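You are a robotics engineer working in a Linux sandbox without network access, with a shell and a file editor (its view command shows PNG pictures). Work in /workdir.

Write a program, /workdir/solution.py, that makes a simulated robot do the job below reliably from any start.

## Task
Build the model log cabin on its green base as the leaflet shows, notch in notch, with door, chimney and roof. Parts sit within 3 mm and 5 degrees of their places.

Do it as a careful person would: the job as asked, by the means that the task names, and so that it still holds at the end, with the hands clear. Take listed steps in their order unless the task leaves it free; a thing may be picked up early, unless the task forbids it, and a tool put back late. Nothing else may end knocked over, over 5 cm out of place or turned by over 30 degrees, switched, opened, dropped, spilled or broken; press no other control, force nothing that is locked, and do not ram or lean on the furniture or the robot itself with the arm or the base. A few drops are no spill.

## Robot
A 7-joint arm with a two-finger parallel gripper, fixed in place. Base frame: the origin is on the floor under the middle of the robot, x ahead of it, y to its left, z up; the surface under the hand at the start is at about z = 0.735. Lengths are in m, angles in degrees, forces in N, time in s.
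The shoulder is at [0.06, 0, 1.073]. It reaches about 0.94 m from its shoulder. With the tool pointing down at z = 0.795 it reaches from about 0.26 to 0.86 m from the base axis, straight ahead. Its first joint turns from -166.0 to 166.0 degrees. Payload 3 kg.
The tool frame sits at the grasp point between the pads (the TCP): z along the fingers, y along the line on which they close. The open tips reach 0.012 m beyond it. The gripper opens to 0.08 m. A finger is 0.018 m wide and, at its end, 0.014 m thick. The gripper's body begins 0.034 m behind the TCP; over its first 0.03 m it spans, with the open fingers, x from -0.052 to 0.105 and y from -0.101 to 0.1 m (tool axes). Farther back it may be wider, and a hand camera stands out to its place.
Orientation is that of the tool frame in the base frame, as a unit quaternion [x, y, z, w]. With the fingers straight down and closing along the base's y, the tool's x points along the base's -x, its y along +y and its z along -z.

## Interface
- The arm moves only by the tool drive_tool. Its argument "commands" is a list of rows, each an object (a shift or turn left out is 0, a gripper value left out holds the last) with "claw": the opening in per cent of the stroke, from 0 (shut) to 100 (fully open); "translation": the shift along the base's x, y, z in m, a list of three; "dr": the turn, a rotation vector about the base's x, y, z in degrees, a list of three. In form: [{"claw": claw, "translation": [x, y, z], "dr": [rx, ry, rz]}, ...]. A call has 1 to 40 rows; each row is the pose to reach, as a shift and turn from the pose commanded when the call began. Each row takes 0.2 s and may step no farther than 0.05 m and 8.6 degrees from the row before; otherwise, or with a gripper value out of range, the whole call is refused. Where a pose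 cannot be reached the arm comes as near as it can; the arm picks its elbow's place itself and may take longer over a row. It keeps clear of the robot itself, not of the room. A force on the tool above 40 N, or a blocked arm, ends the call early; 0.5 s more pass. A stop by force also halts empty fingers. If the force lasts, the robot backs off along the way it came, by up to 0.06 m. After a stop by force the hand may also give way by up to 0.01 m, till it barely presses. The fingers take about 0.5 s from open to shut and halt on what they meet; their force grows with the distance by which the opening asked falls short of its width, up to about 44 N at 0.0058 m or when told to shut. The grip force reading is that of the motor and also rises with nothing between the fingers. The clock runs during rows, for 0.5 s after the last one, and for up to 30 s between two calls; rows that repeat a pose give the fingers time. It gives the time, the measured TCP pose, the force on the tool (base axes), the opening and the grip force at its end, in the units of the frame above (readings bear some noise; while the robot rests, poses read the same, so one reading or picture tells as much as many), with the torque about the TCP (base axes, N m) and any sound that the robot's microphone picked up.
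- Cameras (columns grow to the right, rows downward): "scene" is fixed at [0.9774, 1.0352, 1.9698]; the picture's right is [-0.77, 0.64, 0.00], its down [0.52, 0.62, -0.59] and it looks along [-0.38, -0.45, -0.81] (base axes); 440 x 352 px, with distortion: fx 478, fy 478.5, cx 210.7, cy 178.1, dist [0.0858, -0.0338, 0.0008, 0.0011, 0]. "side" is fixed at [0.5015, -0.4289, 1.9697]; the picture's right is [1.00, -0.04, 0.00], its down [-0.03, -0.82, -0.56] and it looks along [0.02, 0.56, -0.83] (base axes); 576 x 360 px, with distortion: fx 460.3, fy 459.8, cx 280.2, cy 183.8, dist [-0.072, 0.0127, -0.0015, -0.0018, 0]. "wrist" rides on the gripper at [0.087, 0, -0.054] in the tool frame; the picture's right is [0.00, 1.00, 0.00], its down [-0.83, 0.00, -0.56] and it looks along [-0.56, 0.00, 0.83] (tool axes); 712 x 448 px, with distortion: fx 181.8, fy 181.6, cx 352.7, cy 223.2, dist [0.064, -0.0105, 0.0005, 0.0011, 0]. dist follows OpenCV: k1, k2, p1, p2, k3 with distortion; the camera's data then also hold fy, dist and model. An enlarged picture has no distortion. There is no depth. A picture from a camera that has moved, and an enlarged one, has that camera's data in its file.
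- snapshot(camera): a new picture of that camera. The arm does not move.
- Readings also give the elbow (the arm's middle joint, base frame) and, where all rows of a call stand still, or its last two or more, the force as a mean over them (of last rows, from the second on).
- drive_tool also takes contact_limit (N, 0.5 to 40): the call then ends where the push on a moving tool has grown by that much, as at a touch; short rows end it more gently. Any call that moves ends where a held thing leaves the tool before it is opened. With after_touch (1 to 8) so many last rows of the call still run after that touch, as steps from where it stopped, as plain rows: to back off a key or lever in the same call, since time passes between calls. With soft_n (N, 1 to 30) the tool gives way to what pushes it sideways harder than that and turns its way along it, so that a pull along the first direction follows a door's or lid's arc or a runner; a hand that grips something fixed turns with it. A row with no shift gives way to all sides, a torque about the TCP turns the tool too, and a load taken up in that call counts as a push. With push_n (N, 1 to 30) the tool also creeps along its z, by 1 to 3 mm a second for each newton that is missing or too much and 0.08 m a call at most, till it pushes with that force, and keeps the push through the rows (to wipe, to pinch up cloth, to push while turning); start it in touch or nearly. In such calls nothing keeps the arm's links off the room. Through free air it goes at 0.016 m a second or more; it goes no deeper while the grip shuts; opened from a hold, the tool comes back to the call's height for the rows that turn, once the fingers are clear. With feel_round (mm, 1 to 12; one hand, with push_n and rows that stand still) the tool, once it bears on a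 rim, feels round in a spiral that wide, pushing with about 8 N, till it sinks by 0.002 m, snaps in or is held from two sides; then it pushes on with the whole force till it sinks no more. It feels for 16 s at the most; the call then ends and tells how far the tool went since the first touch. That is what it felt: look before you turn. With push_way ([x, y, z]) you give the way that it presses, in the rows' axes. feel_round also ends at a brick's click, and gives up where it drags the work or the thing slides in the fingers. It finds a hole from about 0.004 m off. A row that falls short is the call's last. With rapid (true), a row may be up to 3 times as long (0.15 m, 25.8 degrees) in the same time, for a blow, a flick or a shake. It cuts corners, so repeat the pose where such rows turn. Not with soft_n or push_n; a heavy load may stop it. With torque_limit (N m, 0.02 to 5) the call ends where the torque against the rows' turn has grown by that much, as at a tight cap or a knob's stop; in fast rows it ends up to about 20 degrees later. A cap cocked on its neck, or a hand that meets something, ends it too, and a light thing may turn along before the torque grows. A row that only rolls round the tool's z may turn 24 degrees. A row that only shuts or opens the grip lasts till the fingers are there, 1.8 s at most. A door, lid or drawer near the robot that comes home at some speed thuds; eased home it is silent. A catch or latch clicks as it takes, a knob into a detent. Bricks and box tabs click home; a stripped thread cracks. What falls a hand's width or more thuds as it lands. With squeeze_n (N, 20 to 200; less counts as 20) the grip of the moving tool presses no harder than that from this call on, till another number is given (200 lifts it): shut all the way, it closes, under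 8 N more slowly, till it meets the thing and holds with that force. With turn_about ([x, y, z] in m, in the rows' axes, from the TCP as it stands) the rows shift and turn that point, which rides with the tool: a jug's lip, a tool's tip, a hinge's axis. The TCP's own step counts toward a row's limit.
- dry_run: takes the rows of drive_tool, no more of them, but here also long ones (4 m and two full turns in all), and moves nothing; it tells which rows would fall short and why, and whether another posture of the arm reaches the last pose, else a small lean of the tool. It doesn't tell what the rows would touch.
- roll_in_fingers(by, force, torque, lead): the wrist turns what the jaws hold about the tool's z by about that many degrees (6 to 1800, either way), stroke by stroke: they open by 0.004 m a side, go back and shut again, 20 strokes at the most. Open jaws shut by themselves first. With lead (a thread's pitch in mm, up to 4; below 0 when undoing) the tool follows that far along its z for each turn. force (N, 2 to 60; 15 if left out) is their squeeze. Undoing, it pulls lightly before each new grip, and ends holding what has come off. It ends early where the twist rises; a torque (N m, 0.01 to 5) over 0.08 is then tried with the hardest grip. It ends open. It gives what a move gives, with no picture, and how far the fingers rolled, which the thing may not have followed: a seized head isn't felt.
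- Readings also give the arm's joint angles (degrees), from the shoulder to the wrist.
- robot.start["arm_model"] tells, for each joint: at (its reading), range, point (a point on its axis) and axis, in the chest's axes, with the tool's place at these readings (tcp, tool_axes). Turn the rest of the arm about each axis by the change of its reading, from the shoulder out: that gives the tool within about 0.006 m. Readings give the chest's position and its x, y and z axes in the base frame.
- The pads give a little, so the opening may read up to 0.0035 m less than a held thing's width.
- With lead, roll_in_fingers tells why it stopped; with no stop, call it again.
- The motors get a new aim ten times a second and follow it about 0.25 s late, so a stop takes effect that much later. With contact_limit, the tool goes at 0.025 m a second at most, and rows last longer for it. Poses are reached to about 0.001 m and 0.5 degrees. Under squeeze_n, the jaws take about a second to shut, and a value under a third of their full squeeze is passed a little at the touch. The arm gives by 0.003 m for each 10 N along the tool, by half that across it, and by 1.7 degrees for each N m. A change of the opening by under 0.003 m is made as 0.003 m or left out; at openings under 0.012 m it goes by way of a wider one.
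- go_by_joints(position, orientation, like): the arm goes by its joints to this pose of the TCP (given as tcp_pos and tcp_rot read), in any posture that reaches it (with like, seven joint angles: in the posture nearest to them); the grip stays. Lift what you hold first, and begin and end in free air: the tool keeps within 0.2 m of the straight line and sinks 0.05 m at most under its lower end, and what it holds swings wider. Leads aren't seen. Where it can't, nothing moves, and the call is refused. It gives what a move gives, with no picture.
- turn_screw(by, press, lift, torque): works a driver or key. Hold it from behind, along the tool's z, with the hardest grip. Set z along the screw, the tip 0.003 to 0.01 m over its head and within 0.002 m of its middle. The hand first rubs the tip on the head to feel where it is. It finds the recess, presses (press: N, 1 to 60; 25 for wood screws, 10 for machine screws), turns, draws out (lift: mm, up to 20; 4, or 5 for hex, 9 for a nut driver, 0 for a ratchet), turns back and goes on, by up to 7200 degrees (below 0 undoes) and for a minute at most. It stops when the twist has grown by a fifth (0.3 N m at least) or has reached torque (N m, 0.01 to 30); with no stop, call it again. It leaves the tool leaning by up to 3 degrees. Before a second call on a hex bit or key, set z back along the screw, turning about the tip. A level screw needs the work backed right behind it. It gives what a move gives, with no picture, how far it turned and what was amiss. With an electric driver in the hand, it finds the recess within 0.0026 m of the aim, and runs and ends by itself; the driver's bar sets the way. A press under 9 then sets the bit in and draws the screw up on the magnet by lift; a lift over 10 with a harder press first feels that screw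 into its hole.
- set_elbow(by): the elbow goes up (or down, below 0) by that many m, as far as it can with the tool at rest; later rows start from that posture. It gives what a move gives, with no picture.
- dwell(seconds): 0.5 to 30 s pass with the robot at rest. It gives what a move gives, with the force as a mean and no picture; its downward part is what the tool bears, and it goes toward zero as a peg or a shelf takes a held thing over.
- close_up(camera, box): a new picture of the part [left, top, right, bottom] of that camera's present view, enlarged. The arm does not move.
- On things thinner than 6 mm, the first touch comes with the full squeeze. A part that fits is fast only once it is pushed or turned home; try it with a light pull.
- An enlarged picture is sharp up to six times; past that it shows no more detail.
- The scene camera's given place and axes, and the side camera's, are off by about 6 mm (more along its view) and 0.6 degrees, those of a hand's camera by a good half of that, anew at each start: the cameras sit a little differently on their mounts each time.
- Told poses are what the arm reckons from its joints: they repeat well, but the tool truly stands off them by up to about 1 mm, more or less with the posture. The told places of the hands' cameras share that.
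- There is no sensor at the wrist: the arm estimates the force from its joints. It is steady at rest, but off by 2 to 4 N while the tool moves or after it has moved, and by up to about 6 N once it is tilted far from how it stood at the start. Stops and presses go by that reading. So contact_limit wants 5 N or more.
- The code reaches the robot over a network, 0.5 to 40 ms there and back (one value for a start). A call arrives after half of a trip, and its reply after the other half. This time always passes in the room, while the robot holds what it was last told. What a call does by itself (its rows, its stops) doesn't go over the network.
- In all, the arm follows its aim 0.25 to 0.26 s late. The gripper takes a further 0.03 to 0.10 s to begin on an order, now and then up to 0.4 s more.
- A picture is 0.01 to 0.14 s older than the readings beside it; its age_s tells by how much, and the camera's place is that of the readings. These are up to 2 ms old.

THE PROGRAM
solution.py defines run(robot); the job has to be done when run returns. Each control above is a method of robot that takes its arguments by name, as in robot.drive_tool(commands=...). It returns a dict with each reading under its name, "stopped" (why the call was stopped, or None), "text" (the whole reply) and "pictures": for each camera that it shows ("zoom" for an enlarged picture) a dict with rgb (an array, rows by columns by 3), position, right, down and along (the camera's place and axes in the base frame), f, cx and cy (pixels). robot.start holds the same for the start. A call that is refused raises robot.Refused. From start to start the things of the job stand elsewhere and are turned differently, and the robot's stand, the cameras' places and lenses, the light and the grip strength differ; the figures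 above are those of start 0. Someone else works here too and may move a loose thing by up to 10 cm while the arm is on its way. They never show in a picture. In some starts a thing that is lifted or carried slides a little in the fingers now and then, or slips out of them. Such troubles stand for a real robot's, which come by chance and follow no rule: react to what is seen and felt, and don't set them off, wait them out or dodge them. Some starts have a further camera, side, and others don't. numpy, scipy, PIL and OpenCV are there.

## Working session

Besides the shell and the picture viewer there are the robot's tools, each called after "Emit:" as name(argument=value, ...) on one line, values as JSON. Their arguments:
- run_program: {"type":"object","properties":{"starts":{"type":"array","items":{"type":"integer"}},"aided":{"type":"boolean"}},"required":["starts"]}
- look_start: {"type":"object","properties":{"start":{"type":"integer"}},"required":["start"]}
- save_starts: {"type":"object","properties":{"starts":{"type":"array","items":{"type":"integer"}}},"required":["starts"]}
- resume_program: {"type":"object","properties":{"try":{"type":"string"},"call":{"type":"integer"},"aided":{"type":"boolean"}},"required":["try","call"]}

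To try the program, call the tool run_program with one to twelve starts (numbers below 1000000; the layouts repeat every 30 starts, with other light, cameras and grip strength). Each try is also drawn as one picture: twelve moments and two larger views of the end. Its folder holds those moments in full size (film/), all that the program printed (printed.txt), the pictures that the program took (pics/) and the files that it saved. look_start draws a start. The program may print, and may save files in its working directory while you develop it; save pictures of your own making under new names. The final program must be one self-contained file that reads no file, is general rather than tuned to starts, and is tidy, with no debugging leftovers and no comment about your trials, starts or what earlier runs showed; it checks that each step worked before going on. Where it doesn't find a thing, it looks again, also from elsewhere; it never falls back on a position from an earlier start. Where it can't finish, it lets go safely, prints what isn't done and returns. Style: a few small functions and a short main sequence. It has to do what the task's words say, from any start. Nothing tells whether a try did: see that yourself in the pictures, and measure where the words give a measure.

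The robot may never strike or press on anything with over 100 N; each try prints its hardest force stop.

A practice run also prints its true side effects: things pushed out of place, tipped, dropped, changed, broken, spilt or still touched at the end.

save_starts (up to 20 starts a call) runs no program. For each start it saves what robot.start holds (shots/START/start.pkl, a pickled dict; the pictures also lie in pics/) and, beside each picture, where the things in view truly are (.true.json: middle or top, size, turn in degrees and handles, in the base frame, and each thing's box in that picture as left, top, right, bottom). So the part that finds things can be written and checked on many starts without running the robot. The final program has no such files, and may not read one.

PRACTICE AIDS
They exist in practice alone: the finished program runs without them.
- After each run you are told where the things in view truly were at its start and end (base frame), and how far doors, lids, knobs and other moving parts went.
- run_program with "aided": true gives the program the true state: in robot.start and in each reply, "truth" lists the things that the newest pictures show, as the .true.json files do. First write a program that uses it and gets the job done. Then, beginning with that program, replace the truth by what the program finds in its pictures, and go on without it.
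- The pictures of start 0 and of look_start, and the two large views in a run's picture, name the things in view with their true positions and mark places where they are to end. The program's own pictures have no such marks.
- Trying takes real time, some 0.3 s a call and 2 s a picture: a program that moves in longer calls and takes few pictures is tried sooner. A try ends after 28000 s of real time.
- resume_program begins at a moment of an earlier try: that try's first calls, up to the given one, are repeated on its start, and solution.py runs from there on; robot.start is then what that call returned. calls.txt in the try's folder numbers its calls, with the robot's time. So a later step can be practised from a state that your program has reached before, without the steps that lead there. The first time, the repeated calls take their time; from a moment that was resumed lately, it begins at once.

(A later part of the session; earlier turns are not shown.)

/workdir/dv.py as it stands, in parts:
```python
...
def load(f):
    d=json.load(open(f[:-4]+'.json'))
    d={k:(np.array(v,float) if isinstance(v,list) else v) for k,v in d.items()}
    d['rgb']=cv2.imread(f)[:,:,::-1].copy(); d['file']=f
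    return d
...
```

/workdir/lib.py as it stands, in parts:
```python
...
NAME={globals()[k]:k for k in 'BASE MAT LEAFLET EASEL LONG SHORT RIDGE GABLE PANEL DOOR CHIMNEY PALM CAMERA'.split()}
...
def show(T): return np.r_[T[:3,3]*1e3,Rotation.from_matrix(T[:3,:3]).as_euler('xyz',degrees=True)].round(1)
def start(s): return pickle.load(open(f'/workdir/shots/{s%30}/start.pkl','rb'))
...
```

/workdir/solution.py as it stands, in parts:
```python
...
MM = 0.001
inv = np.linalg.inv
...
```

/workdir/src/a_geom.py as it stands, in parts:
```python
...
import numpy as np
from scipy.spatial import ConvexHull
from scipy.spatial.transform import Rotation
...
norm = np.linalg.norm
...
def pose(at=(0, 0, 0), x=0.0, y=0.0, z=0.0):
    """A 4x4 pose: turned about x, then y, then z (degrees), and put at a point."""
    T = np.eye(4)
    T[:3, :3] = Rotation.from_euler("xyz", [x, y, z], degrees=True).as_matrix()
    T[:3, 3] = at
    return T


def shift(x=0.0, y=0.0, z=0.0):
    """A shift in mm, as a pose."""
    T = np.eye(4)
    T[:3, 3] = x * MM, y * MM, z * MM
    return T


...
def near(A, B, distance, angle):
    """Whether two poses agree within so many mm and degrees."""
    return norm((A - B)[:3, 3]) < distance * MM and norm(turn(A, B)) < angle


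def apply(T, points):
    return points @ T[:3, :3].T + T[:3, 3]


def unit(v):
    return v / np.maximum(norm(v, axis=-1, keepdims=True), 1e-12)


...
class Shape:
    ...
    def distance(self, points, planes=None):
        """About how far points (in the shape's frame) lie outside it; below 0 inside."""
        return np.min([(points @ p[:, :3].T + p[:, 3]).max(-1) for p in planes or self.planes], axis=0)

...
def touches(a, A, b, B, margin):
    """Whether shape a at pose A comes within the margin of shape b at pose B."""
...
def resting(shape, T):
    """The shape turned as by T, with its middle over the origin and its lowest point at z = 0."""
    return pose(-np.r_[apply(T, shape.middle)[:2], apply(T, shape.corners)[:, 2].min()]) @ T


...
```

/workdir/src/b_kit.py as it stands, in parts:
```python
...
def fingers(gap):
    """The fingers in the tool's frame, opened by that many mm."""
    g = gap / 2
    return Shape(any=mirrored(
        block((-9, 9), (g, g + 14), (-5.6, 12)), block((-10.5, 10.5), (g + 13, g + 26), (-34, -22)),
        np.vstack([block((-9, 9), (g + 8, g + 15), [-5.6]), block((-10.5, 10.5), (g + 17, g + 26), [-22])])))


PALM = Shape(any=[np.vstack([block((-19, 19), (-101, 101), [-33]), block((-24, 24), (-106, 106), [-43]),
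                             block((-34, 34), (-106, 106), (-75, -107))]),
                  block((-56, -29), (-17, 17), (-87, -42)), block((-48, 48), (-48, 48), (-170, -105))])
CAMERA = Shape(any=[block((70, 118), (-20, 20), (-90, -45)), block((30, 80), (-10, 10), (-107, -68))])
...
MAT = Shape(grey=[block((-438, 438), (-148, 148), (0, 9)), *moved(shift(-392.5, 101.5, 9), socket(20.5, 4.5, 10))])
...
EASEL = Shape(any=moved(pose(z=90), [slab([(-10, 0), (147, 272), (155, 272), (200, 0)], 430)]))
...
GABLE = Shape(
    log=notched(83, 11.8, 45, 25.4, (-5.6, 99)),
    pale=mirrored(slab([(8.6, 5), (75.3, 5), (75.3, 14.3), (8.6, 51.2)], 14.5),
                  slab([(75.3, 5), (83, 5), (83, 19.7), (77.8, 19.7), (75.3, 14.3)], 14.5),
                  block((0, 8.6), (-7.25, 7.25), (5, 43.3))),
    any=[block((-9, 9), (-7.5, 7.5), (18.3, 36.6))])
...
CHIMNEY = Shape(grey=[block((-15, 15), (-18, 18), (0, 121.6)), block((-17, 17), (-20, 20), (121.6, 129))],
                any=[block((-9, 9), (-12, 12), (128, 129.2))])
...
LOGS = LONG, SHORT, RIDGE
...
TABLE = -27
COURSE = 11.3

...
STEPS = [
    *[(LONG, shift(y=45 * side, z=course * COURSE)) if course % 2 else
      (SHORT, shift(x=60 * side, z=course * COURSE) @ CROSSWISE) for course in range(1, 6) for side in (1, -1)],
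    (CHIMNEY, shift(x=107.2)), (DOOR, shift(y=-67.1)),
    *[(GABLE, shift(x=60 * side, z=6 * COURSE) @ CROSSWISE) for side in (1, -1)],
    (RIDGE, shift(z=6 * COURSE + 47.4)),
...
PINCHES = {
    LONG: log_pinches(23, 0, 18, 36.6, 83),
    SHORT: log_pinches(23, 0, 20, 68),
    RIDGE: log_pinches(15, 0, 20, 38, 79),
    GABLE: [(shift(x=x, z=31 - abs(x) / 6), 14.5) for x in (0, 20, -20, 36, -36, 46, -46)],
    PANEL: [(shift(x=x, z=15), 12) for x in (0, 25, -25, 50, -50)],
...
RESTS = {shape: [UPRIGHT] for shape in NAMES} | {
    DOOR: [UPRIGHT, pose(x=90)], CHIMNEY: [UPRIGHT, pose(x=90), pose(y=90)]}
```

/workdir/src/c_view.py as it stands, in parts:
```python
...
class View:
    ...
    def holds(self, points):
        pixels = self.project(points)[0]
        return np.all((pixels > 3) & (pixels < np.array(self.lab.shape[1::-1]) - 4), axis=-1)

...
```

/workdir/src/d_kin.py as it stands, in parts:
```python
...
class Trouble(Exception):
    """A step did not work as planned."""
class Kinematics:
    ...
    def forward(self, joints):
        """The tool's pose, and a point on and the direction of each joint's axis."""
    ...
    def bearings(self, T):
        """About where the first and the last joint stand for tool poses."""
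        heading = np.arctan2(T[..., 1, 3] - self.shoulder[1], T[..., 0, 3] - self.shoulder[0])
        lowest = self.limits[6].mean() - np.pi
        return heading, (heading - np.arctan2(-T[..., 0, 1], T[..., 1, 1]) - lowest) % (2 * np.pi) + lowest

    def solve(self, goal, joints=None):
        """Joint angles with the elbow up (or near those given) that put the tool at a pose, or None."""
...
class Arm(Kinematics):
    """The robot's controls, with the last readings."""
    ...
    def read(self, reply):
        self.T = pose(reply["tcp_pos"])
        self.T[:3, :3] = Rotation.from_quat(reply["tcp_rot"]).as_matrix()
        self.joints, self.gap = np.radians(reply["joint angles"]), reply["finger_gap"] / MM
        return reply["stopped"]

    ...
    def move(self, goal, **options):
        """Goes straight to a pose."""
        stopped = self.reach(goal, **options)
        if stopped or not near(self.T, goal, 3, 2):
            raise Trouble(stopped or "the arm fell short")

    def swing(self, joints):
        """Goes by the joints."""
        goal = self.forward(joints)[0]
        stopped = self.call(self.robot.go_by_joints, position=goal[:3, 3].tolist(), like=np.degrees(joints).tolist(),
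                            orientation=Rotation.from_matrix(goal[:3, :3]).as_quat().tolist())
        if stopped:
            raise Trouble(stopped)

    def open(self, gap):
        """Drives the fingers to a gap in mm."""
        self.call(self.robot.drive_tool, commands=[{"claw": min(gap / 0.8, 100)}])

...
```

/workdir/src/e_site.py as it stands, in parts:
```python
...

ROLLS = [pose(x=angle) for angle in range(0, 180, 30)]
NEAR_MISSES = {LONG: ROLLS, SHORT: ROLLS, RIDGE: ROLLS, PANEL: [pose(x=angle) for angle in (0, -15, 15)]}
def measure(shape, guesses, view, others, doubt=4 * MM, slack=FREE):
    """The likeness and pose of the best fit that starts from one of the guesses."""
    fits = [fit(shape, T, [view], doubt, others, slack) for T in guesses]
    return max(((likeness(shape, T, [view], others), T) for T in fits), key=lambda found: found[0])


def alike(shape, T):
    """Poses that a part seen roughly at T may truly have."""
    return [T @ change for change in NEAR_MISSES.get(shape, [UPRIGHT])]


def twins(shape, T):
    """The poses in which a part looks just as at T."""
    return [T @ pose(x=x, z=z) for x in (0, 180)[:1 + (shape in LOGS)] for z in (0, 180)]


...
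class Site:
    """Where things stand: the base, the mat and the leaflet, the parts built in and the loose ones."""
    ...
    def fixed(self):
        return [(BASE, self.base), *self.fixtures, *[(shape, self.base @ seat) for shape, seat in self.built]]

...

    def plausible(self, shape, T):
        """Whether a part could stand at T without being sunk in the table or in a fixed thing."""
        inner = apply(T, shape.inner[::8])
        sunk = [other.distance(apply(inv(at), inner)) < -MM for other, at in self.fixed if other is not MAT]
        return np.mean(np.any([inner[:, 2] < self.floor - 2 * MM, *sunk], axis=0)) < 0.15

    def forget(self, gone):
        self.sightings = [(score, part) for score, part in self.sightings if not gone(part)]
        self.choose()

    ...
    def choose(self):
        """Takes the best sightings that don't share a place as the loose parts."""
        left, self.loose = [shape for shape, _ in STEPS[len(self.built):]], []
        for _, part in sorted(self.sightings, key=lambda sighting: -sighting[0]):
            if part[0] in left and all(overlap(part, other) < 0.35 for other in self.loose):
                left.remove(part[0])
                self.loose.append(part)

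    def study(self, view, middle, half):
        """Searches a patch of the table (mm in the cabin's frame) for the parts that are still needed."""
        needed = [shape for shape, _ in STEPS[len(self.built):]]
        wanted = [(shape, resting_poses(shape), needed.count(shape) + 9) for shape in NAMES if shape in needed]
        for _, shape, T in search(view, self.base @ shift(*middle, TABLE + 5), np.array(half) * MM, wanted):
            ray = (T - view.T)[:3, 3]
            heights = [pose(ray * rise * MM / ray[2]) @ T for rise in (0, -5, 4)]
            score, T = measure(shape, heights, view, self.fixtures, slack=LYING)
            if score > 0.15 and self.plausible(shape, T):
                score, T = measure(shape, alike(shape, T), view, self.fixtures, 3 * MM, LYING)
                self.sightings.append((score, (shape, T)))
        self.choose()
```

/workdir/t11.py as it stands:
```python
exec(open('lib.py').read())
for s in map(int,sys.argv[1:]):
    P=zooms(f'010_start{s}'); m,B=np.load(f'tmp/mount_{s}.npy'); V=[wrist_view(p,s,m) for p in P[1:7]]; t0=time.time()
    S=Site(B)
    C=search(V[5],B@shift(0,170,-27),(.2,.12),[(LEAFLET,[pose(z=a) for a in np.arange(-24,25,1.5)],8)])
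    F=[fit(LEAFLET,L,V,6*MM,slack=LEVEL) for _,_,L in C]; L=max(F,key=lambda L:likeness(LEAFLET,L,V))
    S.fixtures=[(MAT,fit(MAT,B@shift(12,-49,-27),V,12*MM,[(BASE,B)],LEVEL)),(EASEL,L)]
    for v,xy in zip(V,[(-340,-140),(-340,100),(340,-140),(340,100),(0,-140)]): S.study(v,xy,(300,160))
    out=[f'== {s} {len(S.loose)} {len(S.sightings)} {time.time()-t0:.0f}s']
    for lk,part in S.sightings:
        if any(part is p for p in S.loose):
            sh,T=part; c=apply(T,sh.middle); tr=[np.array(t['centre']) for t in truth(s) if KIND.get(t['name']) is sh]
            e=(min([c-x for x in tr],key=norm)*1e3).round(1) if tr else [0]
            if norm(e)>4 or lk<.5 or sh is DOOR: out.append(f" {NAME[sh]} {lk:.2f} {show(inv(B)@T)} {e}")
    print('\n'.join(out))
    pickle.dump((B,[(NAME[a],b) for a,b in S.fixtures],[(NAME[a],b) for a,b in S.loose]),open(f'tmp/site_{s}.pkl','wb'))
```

```bash
cd /workdir && python3 - <<'E'
s=open('src/e_site.py').read()
i=s.index('            ray = (T - view.T)')
s=s[:i]+'''            score, T = measure(shape, [self.grounded(shape, T, view)], view, self.fixtures, slack=LYING)
            if score > 0.15 and self.plausible(shape, T):
                T = measure(shape, alike(shape, self.grounded(shape, T, view)), view, self.fixtures, 3 * MM, LYING)[1]
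                score, T = measure(shape, [self.grounded(shape, T, view)], view, self.fixtures, 2 * MM, LYING)
                self.sightings.append((score, (shape, T)))
        self.choose()
'''
s=s.replace('''    def plausible(self''','''    def ground(self, points):
        """The height of the table, the mat or the base's plate under each point."""
        heights = np.full(len(points), self.floor)
        for shape, at in self.fixed[::-1]:
            if shape in TOPS:
                local = apply(inv(at), points)[:, :2]
                heights[np.all((local > shape.low[:2]) & (local < shape.high[:2]), axis=1)] = self.floor + TOPS[shape]
        return heights

    def grounded(self, shape, T, view):
        """Slides a pose along the line of sight till the part rests on the ground."""
        points, ray = apply(T, shape.point), (T - view.T)[:3, 3]
        return pose(ray * np.max(self.ground(points) - points[:, 2]) / ray[2]) @ T

    def plausible(self''')
s=s.replace("ROLLS = [","TOPS = {MAT: 9 * MM, BASE: -TABLE * MM}\nROLLS = [")
open('src/e_site.py','w').write(s)
E
sed -i 's/if norm(e)>4 or lk<.5 or sh is DOOR/if norm(e)>2.5 or lk<.5/' t11.py
(python3 t11.py 0 1 7 10 12 > tmp/a.txt & python3 t11.py 16 18 22 24 26 > tmp/b.txt; wait); cat tmp/a.txt tmp/b.txt
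```

```text
== 0 17 263 38s
== 1 17 232 37s
 LONG 0.47 [-228.2   80.9   -5.9    8.    -0.2   -0.1] [-0.1  1.2  0.1]
== 7 17 254 41s
 LONG 0.44 [-291.   155.3  -10.1    1.6    3.    47.5] [-0.9 -0.  -0.1]
 GABLE 0.50 [-235.5   28.8   -3.2   26.    -1.9   -0.9] [-353.4  337.5    1.5]
 LONG 0.37 [ 531.  -264.5  -10.2  -27.5    4.5   -0.9] [ 435.1 -638.6   -4.1]
== 10 17 211 37s
 LONG 0.36 [-394.5  146.9  -10.7   50.1    3.4   16.2] [-2.  -3.4  4.3]
 PANEL 0.49 [ 461.5 -109.1  -15.4    3.6    5.7   20.5] [-1.4 -0.3  0.3]
== 12 17 266 41s
== 16 17 200 31s
== 18 17 194 31s
== 22 17 229 41s
== 24 17 230 38s
== 26 17 249 40s
 SHORT 0.66 [309.6 -65.7  -2.9   1.5  -3.8   5.6] [-0.1  0.1  3.1]
 SHORT 0.35 [ 539.4 -263.4    3.   -20.   -12.6    1.9] [ 136.9 -268.1    9. ]
 LONG 0.66 [ 265.7 -169.6   -4.7   48.9    0.8    0.1] [ 337.5 -314.5    1.3]
```

```bash
cd /workdir && python3 - <<'E'
s=open('src/e_site.py').read()
s=s.replace("self.sightings.append((score, (shape, T)))\n        self.choose()","self.sightings.append((score * view.holds(apply(T, shape.point)).mean() ** 3, (shape, T)))\n        self.choose()")
open('src/e_site.py','w').write(s)
E
(python3 t11.py 7 10 1 > tmp/a.txt & python3 t11.py 26 24 18 > tmp/b.txt; wait); cat tmp/a.txt tmp/b.txt
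cat > src/f_plan.py <<'E'


# ---------------------------------------------------------------- Planning

def clear(movers, things, floor, margin=1.5 * MM):
    """Whether the moving shapes keep a margin to the things and the table."""
    return not any(apply(T, shape.corners)[:, 2].min() < floor + margin
                   or any(touches(shape, T, *thing, margin) for thing in things) for shape, T in movers)


def hand_at(T, gap):
    return [(fingers(round(gap)), T), (PALM, T), (CAMERA, T)]


def arm_clear(arm, joints, things, floor):
    """Whether the forearm and the wrist, taken as a row of balls, keep off the things and the table."""
    tool, points, _ = arm.forward(joints)
    balls = np.vstack([np.linspace(points[3], points[4], 6), points[6], apply(tool, np.array([0, 0, -0.16]))])
    return balls[:, 2].min() > floor + 0.085 and all(
        shape.distance(apply(inv(T), balls)).min() > 0.085 for shape, T in things if shape in (EASEL, CHIMNEY, GABLE))


@functools.cache
def grips(shape):
    """Every way to hold a part: the tool's poses in the part's frame, the widths held and how awkward each is."""
    rows = [(at @ pose(y=pitch) @ pose(z=side) @ shift(z=-depth), width,
             15 * norm(at[:2, 3]) + 4 * abs(at[2, 3] - PINCHES[shape][0][0][2, 3]) + depth / 15)
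            for at, width in PINCHES[shape] for pitch in range(0, 360, 15) for side in (0, 180) for depth in (4, 8)]
    return [np.array(column) for column in zip(*rows)]


def strain(arm, T):
    """How awkward tool poses are for the arm."""
    lean = np.degrees(np.arccos(np.clip(-T[..., 2, 2], -1, 1)))
    twist = abs(arm.bearings(T)[1] - arm.limits[6].mean())
    return np.where(lean < 62, lean / 40, np.inf) + (twist / np.pi) ** 4


def opening_at(arm, site, T, part, gaps, but):
    """The first of the gaps with which the hand can come to and leave a part with the tool at T, or None."""
    things = [part, *site.things(but)]
    if not clear(hand_at(T, gaps[-1]), things, site.floor):
        return None
    joints = arm.solve(T)
    if joints is None or not arm_clear(arm, joints, things, site.floor):
        return None
    if any(arm.solve(away, joints) is None for away in (T @ shift(z=-HOVER), shift(z=HOVER) @ T)):
        return None
    for gap in gaps:
        if all(clear(hand_at(T @ shift(z=-back), gap), things, site.floor) for back in range(0, HOVER + 1, 10)):
            lifted = [mover for rise in range(10, HOVER, 15) for mover in hand_at(shift(z=rise) @ T, gaps[-1])]
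            return gap if clear(lifted, things[1:], site.floor) else None
    return None


def release_gap(arm, site, shape, goal, grip, width, but=None):
    """How far the fingers may open when they let a part go at the goal, or None if there is no room."""
    return opening_at(arm, site, goal @ grip, (shape, goal), [width + 9, width + 5], but)


def choose_grip(arm, site, part, goals):
    """The easiest way to take a part and set it at one of the goals, or None. Gives the tool's pose for
    taking it, the opening on the way there, the grip in the part's frame and the width held."""
    shape, T = part
    rolls = np.array([0, 6, -6, 12, -12] if shape in LOGS else [0])
    poses, widths, awkward = grips(shape)
    takes = np.array([T @ pose(x=roll) for roll in rolls])[:, None] @ poses
    costs = strain(arm, takes) + awkward + abs(rolls[:, None]) / 20
    usable = np.flatnonzero(np.isfinite(costs).any(0))
    costs = costs[:, None, usable] + strain(arm, np.array(goals)[:, None] @ poses[usable])

    @functools.cache
    def take(i, k):
        return opening_at(arm, site, takes[i, k], part, [widths[k] + more for more in (16, 10, 7)], part)

    @functools.cache
    def leave(j, k):
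        return release_gap(arm, site, shape, goals[j], poses[k], widths[k], part)

    order = np.argsort(costs, axis=None)[:np.isfinite(costs).sum()]
    for i, j, n in zip(*np.unravel_index(order, costs.shape)):
        k = usable[n]
        if take(i, k) and leave(j, k):
            return takes[i, k], take(i, k), poses[k], widths[k]
    return None


def free_places(site, part, rest, count=4):
    """Poses for putting a part down on the mat, turned as by rest, where it has most room."""
    shape, mat = part[0], site.fixtures[0][1]
    others = np.vstack([apply(T, other.point[::6]) for other, T in site.things(part) if other is not MAT])
    others, places = cKDTree(others[:, :2]), []
    for yaw in (0, 90):
        lying = resting(shape, pose(z=yaw) @ rest)
        room = MAT.high[:2] / MM - 25 - abs(apply(lying, shape.corners)[:, :2]).max(0) / MM
        for x, y in itertools.product(*(np.linspace(-r, r, int(r / 10) + 1) for r in room)):
            T = mat @ shift(x, y, 9) @ lying
            points = apply(T, shape.point[::10])
            if np.ptp(site.ground(points)) < MM and site.ground(points)[0] < site.floor + 15 * MM:
                places.append((others.query(points[:, :2])[0].min(), T))
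    chosen = []
    for room, T in sorted(places, key=lambda place: -place[0]):
        if room > 15 * MM and len(chosen) < count and not any(near(T, other, 60, 45) for other in chosen):
            chosen.append(T)
    return [twin for T in chosen for twin in (T, pose(2 * apply(T, shape.middle) * [1, 1, 0], z=180) @ T)]


def roll_of(T):
    """How far a log is rolled from lying notch up, between -90 and 90 degrees."""
    return (np.degrees(np.arctan2(T[2, 1], T[2, 2])) + 90) % 180 - 90


def waypoints(site, part):
    """Sets of places on the mat from which a part is easier to take, the most helpful first."""
    shape, T = part
    if shape in LOGS:
        roll = roll_of(T)
        rests = [pose(x=roll - np.clip(roll, -step, step)) for step in (34, 22, 0)]
        rests = [rest @ pose(x=180 * (T[2, 2] < 0)) for rest in rests]
    else:
        rests = RESTS[shape]
    for rest in rests:
        places = free_places(site, part, rest)
        for rise in (0.5, 4, 8)[:3 if shape in LOGS else 1]:
            if places:
                yield [shift(z=rise) @ place for place in places]


def find_route(arm, site, goal, load, but):
    """A free way for the hand, with its load (shape, pose in the tool's frame) if any: straight up,
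    across by the joints and straight down. Gives the joint angles at the corners of the crossing."""
    things, last = site.things(but), arm.solve(goal)

    def free(T, margin):
        return clear(hand_at(T, arm.gap) + [(shape, T @ at) for shape, at in load], things, site.floor, margin)

    def crossing(a, b):
        span = norm((arm.forward(a)[0] - arm.forward(b)[0])[:3, 3]) + 0.12 * abs(a - b).max()
        return all(free(arm.forward(joints)[0], 10 * MM) and arm_clear(arm, joints, things, site.floor)
                   for joints in np.linspace(a, b, int(span / 0.02) + 2))

    def drawn_in(T, by):
        return pose(by * unit((arm.shoulder - T[:3, 3]) * [1, 1, 0])) @ T

    if last is None:
        raise Trouble("a place is out of reach")
    for rise, back in itertools.product((0, 0.02, 0.04, 0.07, 0.11, 0.16, 0.24, 0.33), (0, 0.06, 0.15)):
        height = max(arm.T[2, 3], goal[2, 3]) + rise
        up, down = (pose((0, 0, height - T[2, 3])) @ T for T in (arm.T, goal))
        corners = [arm.solve(up, arm.joints), *[arm.solve(drawn_in(T, back)) for T in (up, down) if back],
                   arm.solve(down, last)]
        if all(joints is not None for joints in corners) and all(map(crossing, corners, corners[1:])):
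            return up, corners
    raise Trouble("no free way to a place")


def travel(arm, site, goal, load=(), but=None):
    """Takes the hand to a pose by a free way."""
    if not near(arm.T, goal, 25, 8):
        up, corners = find_route(arm, site, goal, load, but)
        if not near(arm.T, up, 3, 1):
            arm.move(up)
        for a, b in zip(corners, corners[1:]):
            span = norm((arm.forward(a)[0] - arm.forward(b)[0])[:3, 3])
            for joints in np.linspace(a, b, int(span / 0.25) + 2)[1:]:
                arm.swing(joints)
    if not near(arm.T, goal, 3, 1):
        arm.move(goal)
E
sed -i 's/from scipy.spatial import ConvexHull/from scipy.spatial import ConvexHull, cKDTree/' src/a_geom.py
sed -i 's/^COURSE = 11.3/COURSE = 11.3\nHOVER = 60/' src/b_kit.py
cat > t15.py <<'E'
exec(open('lib.py').read())
class R: pass
for s in map(int,sys.argv[1:]):
    B,fx,lo=pickle.load(open(f'tmp/site_{s}.pkl','rb')); S=Site(B); S.fixtures=[(globals()[a],b) for a,b in fx]
    S.sightings=[(1,(globals()[a],b)) for a,b in lo]; S.choose()
    r=R(); r.start=start(s); arm=Arm(r); print('==',s)
    for shape,seat in STEPS:
        t0=time.time(); parts=sorted([p for p in S.loose if p[0] is shape],key=lambda p:norm((p[1]-B)[:3,3])); plan=None
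        for part in parts:
            plan=choose_grip(arm,S,part,twins(shape,B@seat))
            if plan: break
        how='direct'
        if not plan:
            part=parts[0]
            for n,goals in enumerate(waypoints(S,part)):
                plan=choose_grip(arm,S,part,goals); how=f'via {n}'
                if plan: break
        lean=lambda T: round(np.degrees(np.arccos(-T[2,2])))
        if not plan or how!='direct' or lean(plan[0])>5 or time.time()-t0>1 or s==int(sys.argv[1]): print(NAME[shape],show(inv(B)@part[1]),how,plan and (lean(plan[0]),plan[1],show(plan[2])),f'{time.time()-t0:.1f}s')
        S.built.append((shape,seat)); S.forget(lambda p:p is part)
E
python3 t15.py 0 7 10
```

```text
== 7 17 254 37s
 LONG 0.44 [-291.   155.3  -10.1    1.6    3.    47.5] [-0.9 -0.  -0.1]
 LONG 0.31 [-621.7  259.7   -9.6   84.2    3.8   92.6] [137.5 304.3   5.3]
 GABLE 0.50 [-235.5   28.8   -3.2   26.    -1.9   -0.9] [-353.4  337.5    1.5]
== 10 17 211 38s
 LONG 0.36 [-394.5  146.9  -10.7   50.1    3.4   16.2] [-2.  -3.4  4.3]
 PANEL 0.49 [ 461.5 -109.1  -15.4    3.6    5.7   20.5] [-1.4 -0.3  0.3]
== 1 17 232 41s
 LONG 0.47 [-228.2   80.9   -5.9    8.    -0.2   -0.1] [-0.1  1.2  0.1]
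== 26 17 249 37s
 LONG 0.41 [-390.7  192.2  -10.3    4.3   -4.7    6.8] [-0.4  1.4  4.7]
 SHORT 0.66 [309.6 -65.7  -2.9   1.5  -3.8   5.6] [-0.1  0.1  3.1]
== 24 17 230 39s
== 18 17 194 37s
== 0
LONG [-228.4  -20.3   -5.5  178.2   -0.5   -0.2] direct (2, np.int64(39), array([ 0.,  0., -8.,  0.,  0.,  0.])) 0.2s
LONG [-228.4   30.    -5.9 -179.4   -0.5   -0.2] direct (1, np.int64(39), array([36.6,  0. , -4. ,  0. ,  0. ,  0. ])) 0.1s
SHORT [251.7 -20.4  -5.3   1.4   0.6   0.3] direct (14, np.int64(39), array([-70.1,   0. ,   7.7, 180. , -15. ,   0. ])) 0.3s
SHORT [251.7 -70.2  -5.5 178.    0.5   0.2] direct (2, np.int64(39), array([-68.,   0.,  -4.,   0.,   0.,   0.])) 0.1s
LONG [-227.4  -70.    -5.9    5.7   -0.1    0. ] direct (0, np.int64(39), array([ -0.,   0.,   4., 180.,   0.,   0.])) 0.1s
LONG [-227.5 -119.9   -6.  -177.9   -0.1   -0. ] direct (2, np.int64(39), array([ 0.,  0., -8.,  0.,  0.,  0.])) 0.0s
SHORT [ 251.8 -120.    -5.8  178.3    0.3    0.1] direct (2, np.int64(39), array([ 0.,  0., -8.,  0.,  0.,  0.])) 0.0s
SHORT [ 252.5 -169.8   -5.7  177.3   -0.3    0. ] direct (3, np.int64(39), array([ 0.,  0., -8.,  0.,  0.,  0.])) 0.1s
LONG [-227.5 -170.    -6.   177.3   -0.     0. ] direct (3, np.int64(39), array([ 0.,  0., -8.,  0.,  0.,  0.])) 0.1s
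LONG [-393.   135.1  -10.1   -0.2    3.   144.7] direct (13, np.int64(39), array([-85.1,   0. ,   7.7, 180. ,  15. , 180. ])) 1.2s
CHIMNEY [409.6  32.6 -17.9  -0.2   0.  113.9] via 2 None 0.5s
DOOR [-379.5   51.1  -17.9   -0.7   -0.1    1. ] direct (1, np.int64(56), array([ -0.,  -4.,  52., 180.,   0., -90.])) 0.1s
GABLE [252.5  30.1  -6.    0.7   0.2   0.1] via 0 None 1.9s
GABLE [252.6  79.6  -5.9   0.4  -0.2  -0.1] via 0 None 1.2s
RIDGE [  12.1 -159.9  -10.1   -0.9   -0.3    0. ] via 8 None 6.3s
PANEL [ 405.  -130.   -11.     0.5    0.8   96.4] via 0 (1, np.int64(28), array([ -0.,   0.,  19., 180.,   0., 180.])) 2.1s
PANEL [-457.9  -42.   -15.3    1.2    6.2  170.1] direct (6, np.int64(28), array([ -0.,   0.,  19., 180.,   0., 180.])) 0.0s
== 7
LONG [-228.6  -70.    -5.6    2.7   -0.6   -0.2] direct (29, np.int64(39), array([ 40.6,   0. ,   6.9, 180. , -30. , 180. ])) 2.0s
LONG [-228.5  -20.1   -5.7    1.8   -0.4   -0.2] direct (15, np.int64(33), array([-85.1,   0. ,   7.7, 180. , -15. ,   0. ])) 0.2s
LONG [-621.7  259.7   -9.6   84.2    3.8   92.6] via 8 None 30.7s
CHIMNEY [477.1 -23.1 -12.1   6.2  88.1  16.2] via 2 (2, np.int64(52), array([ -4.,   0., 110.,  -0.,  90.,   0.])) 0.2s
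GABLE [-235.5   28.8   -3.2   26.    -1.9   -0.9] via 0 (40, np.float64(30.5), array([-48. ,   0. ,  26.8, 180. , -30. ,   0. ])) 1.4s
GABLE [252.5  79.6  -6.    0.5  -0.1  -0.1] direct (30, np.float64(30.5), array([ 48. ,   0. ,  26.8, 180. ,  30. ,   0. ])) 0.2s
RIDGE [  12.3 -159.8  -10.    -1.    -0.2    0. ] via 8 None 5.8s
== 10
LONG [-236.8 -213.3  -14.    38.4   -1.     2.7] direct (14, np.int64(30), array([  0. ,   4. ,   6.9, 150. ,   0. ,   0. ])) 0.1s
LONG [-394.5  146.9  -10.7   50.1    3.4   16.2] direct (26, np.int64(39), array([-83. ,   4. ,   6.9, 150. ,   0. ,   0. ])) 0.8s
CHIMNEY [463.6  52.5 -11.9  14.8  87.7  19.2] via 2 None 0.4s
GABLE [252.6  80.   -5.9   1.2   0.1  -0.1] via 0 None 1.4s
GABLE [288.3  30.7  -5.8  -0.2  -0.2 174.3] direct (30, np.float64(30.5), array([-48. ,   0. ,  26.8, 180. ,  30. , 180. ])) 0.3s
PANEL [ 461.5 -109.1  -15.4    3.6    5.7   20.5] direct (7, np.int64(28), array([ -0.,   0.,  19., 180.,   0., 180.])) 0.0s
```

```bash
cd /workdir && cat > t16.py <<'E'
exec(open('lib.py').read())
class R: pass
s=0
B,fx,lo=pickle.load(open(f'tmp/site_{s}.pkl','rb')); S=Site(B); S.fixtures=[(globals()[a],b) for a,b in fx]
r=R(); r.start=start(s); arm=Arm(r)
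def why(T,gap,things):
    out=[]
    for n,(sh,M) in zip(('fing','palm','cam'),hand_at(T,gap)):
        out+=[(n,NAME[o[0]]) for o in things if touches(sh,M,*o,1.5*MM)]
    return out,arm.solve(T) is not None and arm_clear(arm,arm.solve(T),things,S.floor)
for k in (10,12,14,15):
    shape,seat=STEPS[k]; S.built=STEPS[:k]; part=[(shape,b) for a,b in lo if a==NAME[shape]][0]
    poses,w,aw=grips(shape)
    for i in np.argsort(aw+strain(arm,B@seat@poses),kind='stable')[:7]:
        print(NAME[shape],show(poses[i]),'place',why(B@seat@poses[i],w[i]+5,S.fixed+[(shape,B@seat)]),'pick',why(part[1]@poses[i],w[i]+7,S.fixed+[part]))
E
python3 t16.py
```

```text
CHIMNEY [ -0.  -0. 114. 180.   0. -90.] place ([], False) pick ([], False)
CHIMNEY [ -0.   0. 114. 180.   0.   0.] place ([], False) pick ([], False)
CHIMNEY [ -0.  -0.  94. 180.   0. -90.] place ([('palm', 'CHIMNEY')], False) pick ([('palm', 'CHIMNEY')], False)
CHIMNEY [ -0.   0.  94. 180.   0.   0.] place ([('palm', 'CHIMNEY')], False) pick ([('palm', 'CHIMNEY')], False)
CHIMNEY [ -0.   0. 114. 180.   0. 180.] place ([], False) pick ([], False)
CHIMNEY [ -0.  -0. 118. 180.   0. -90.] place ([('fing', 'CHIMNEY')], True) pick ([('fing', 'CHIMNEY')], True)
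CHIMNEY [ -0.   0. 118. 180.   0.   0.] place ([('fing', 'CHIMNEY')], True) pick ([('fing', 'CHIMNEY')], False)
GABLE [ -0.   0.  35. 180.   0. 180.] place ([('fing', 'CHIMNEY')], False) pick ([], False)
GABLE [ -0.   0.  39. 180.   0. 180.] place ([('fing', 'CHIMNEY')], False) pick ([], False)
GABLE [-20.    0.   31.7 180.    0.  180. ] place ([('fing', 'CHIMNEY')], False) pick ([('cam', 'CHIMNEY')], False)
GABLE [ 20.    0.   31.7 180.    0.  180. ] place ([('fing', 'CHIMNEY')], False) pick ([], False)
GABLE [  1.    0.   34.9 180.  -15.  180. ] place ([('fing', 'CHIMNEY')], False) pick ([], False)
GABLE [ -1.    0.   34.9 180.   15.  180. ] place ([('fing', 'CHIMNEY')], False) pick ([('cam', 'CHIMNEY')], False)
GABLE [ -0.   0.  35. 180.   0.   0.] place ([('fing', 'CHIMNEY')], False) pick ([], False)
RIDGE [ -0.   0.   4. 180.   0.   0.] place ([], False) pick ([('fing', 'MAT'), ('palm', 'LONG'), ('palm', 'LONG'), ('palm', 'DOOR')], False)
RIDGE [ -0.   0.   8. 180.   0.   0.] place ([], True) pick ([('palm', 'LONG'), ('palm', 'LONG'), ('palm', 'DOOR')], False)
RIDGE [ -0.   0.   4. 180.   0. 180.] place ([], False) pick ([('fing', 'MAT'), ('palm', 'LONG'), ('palm', 'LONG'), ('palm', 'DOOR')], False)
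RIDGE [-20.   0.   4. 180.   0.   0.] place ([], False) pick ([('fing', 'MAT'), ('palm', 'LONG'), ('palm', 'LONG'), ('palm', 'DOOR')], False)
RIDGE [ 20.   0.   4. 180.   0.   0.] place ([], False) pick ([('fing', 'MAT'), ('palm', 'SHORT'), ('palm', 'LONG'), ('palm', 'SHORT'), ('palm', 'LONG'), ('palm', 'DOOR'), ('palm', 'GABLE')], False)
RIDGE [ -1.    0.    3.9 180.  -15.    0. ] place ([], False) pick ([('fing', 'MAT'), ('palm', 'LONG'), ('palm', 'LONG'), ('palm', 'DOOR')], False)
RIDGE [  1.    0.    3.9 180.   15.    0. ] place ([], False) pick ([('fing', 'MAT'), ('palm', 'LONG'), ('palm', 'SHORT'), ('palm', 'LONG'), ('palm', 'DOOR'), ('palm', 'GABLE')], False)
PANEL [ -0.   0.  19. 180.   0. 180.] place ([], True) pick ([], True)
PANEL [  1.    0.   18.9 180.  -15.  180. ] place ([('fing', 'PANEL')], True) pick ([('fing', 'PANEL')], True)
PANEL [ -1.    0.   18.9 180.   15.  180. ] place ([('fing', 'PANEL')], False) pick ([('fing', 'PANEL')], True)
PANEL [ -0.   0.  23. 180.   0. 180.] place ([], True) pick ([], True)
PANEL [ -0.   0.  19. 180.   0.   0.] place ([], True) pick ([], False)
PANEL [  2.    0.   18.5 180.  -30.  180. ] place ([('fing', 'PANEL')], True) pick ([('fing', 'PANEL')], True)
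PANEL [ -2.    0.   18.5 180.   30.  180. ] place ([('fing', 'PANEL')], False) pick ([('fing', 'PANEL')], True)
```

```bash
cd /workdir && cat >> t16.py <<'E'
print('----')
T=B@STEPS[10][1]@shift(z=114)@pose(x=180); q=arm.solve(T); print(q)
if q is not None:
    tool,points,_=arm.forward(q); balls=np.vstack([np.linspace(points[3], points[4], 6), points[6], apply(tool, np.array([0, 0, -0.16]))])
    print(apply(inv(B),balls).round(3)); print([(NAME[sh],sh.distance(apply(inv(M),balls)).round(3)) for sh,M in S.fixed if sh in(EASEL,CHIMNEY,GABLE)])
E
python3 t16.py | sed -n '/----/,$p'
```

```text
----
[ 0.57215568  0.54704381  0.00003017  1.82022755  0.00000785  0.77415585 -1.78431387]
[[ 0.019 -0.406  0.538]
 [ 0.033 -0.342  0.495]
 [ 0.047 -0.278  0.451]
 [ 0.061 -0.214  0.408]
 [ 0.075 -0.15   0.364]
 [ 0.088 -0.086  0.321]
 [ 0.107  0.     0.214]
 [ 0.107 -0.     0.274]]
[('EASEL', array([0.748, 0.67 , 0.592, 0.514, 0.436, 0.358, 0.228, 0.258])), ('CHIMNEY', array([0.409, 0.365, 0.322, 0.279, 0.235, 0.192, 0.085, 0.145])), ('GABLE', array([0.415, 0.351, 0.287, 0.223, 0.159, 0.131, 0.079, 0.131])), ('GABLE', array([0.415, 0.351, 0.287, 0.223, 0.159, 0.141, 0.16 , 0.16 ]))]
```

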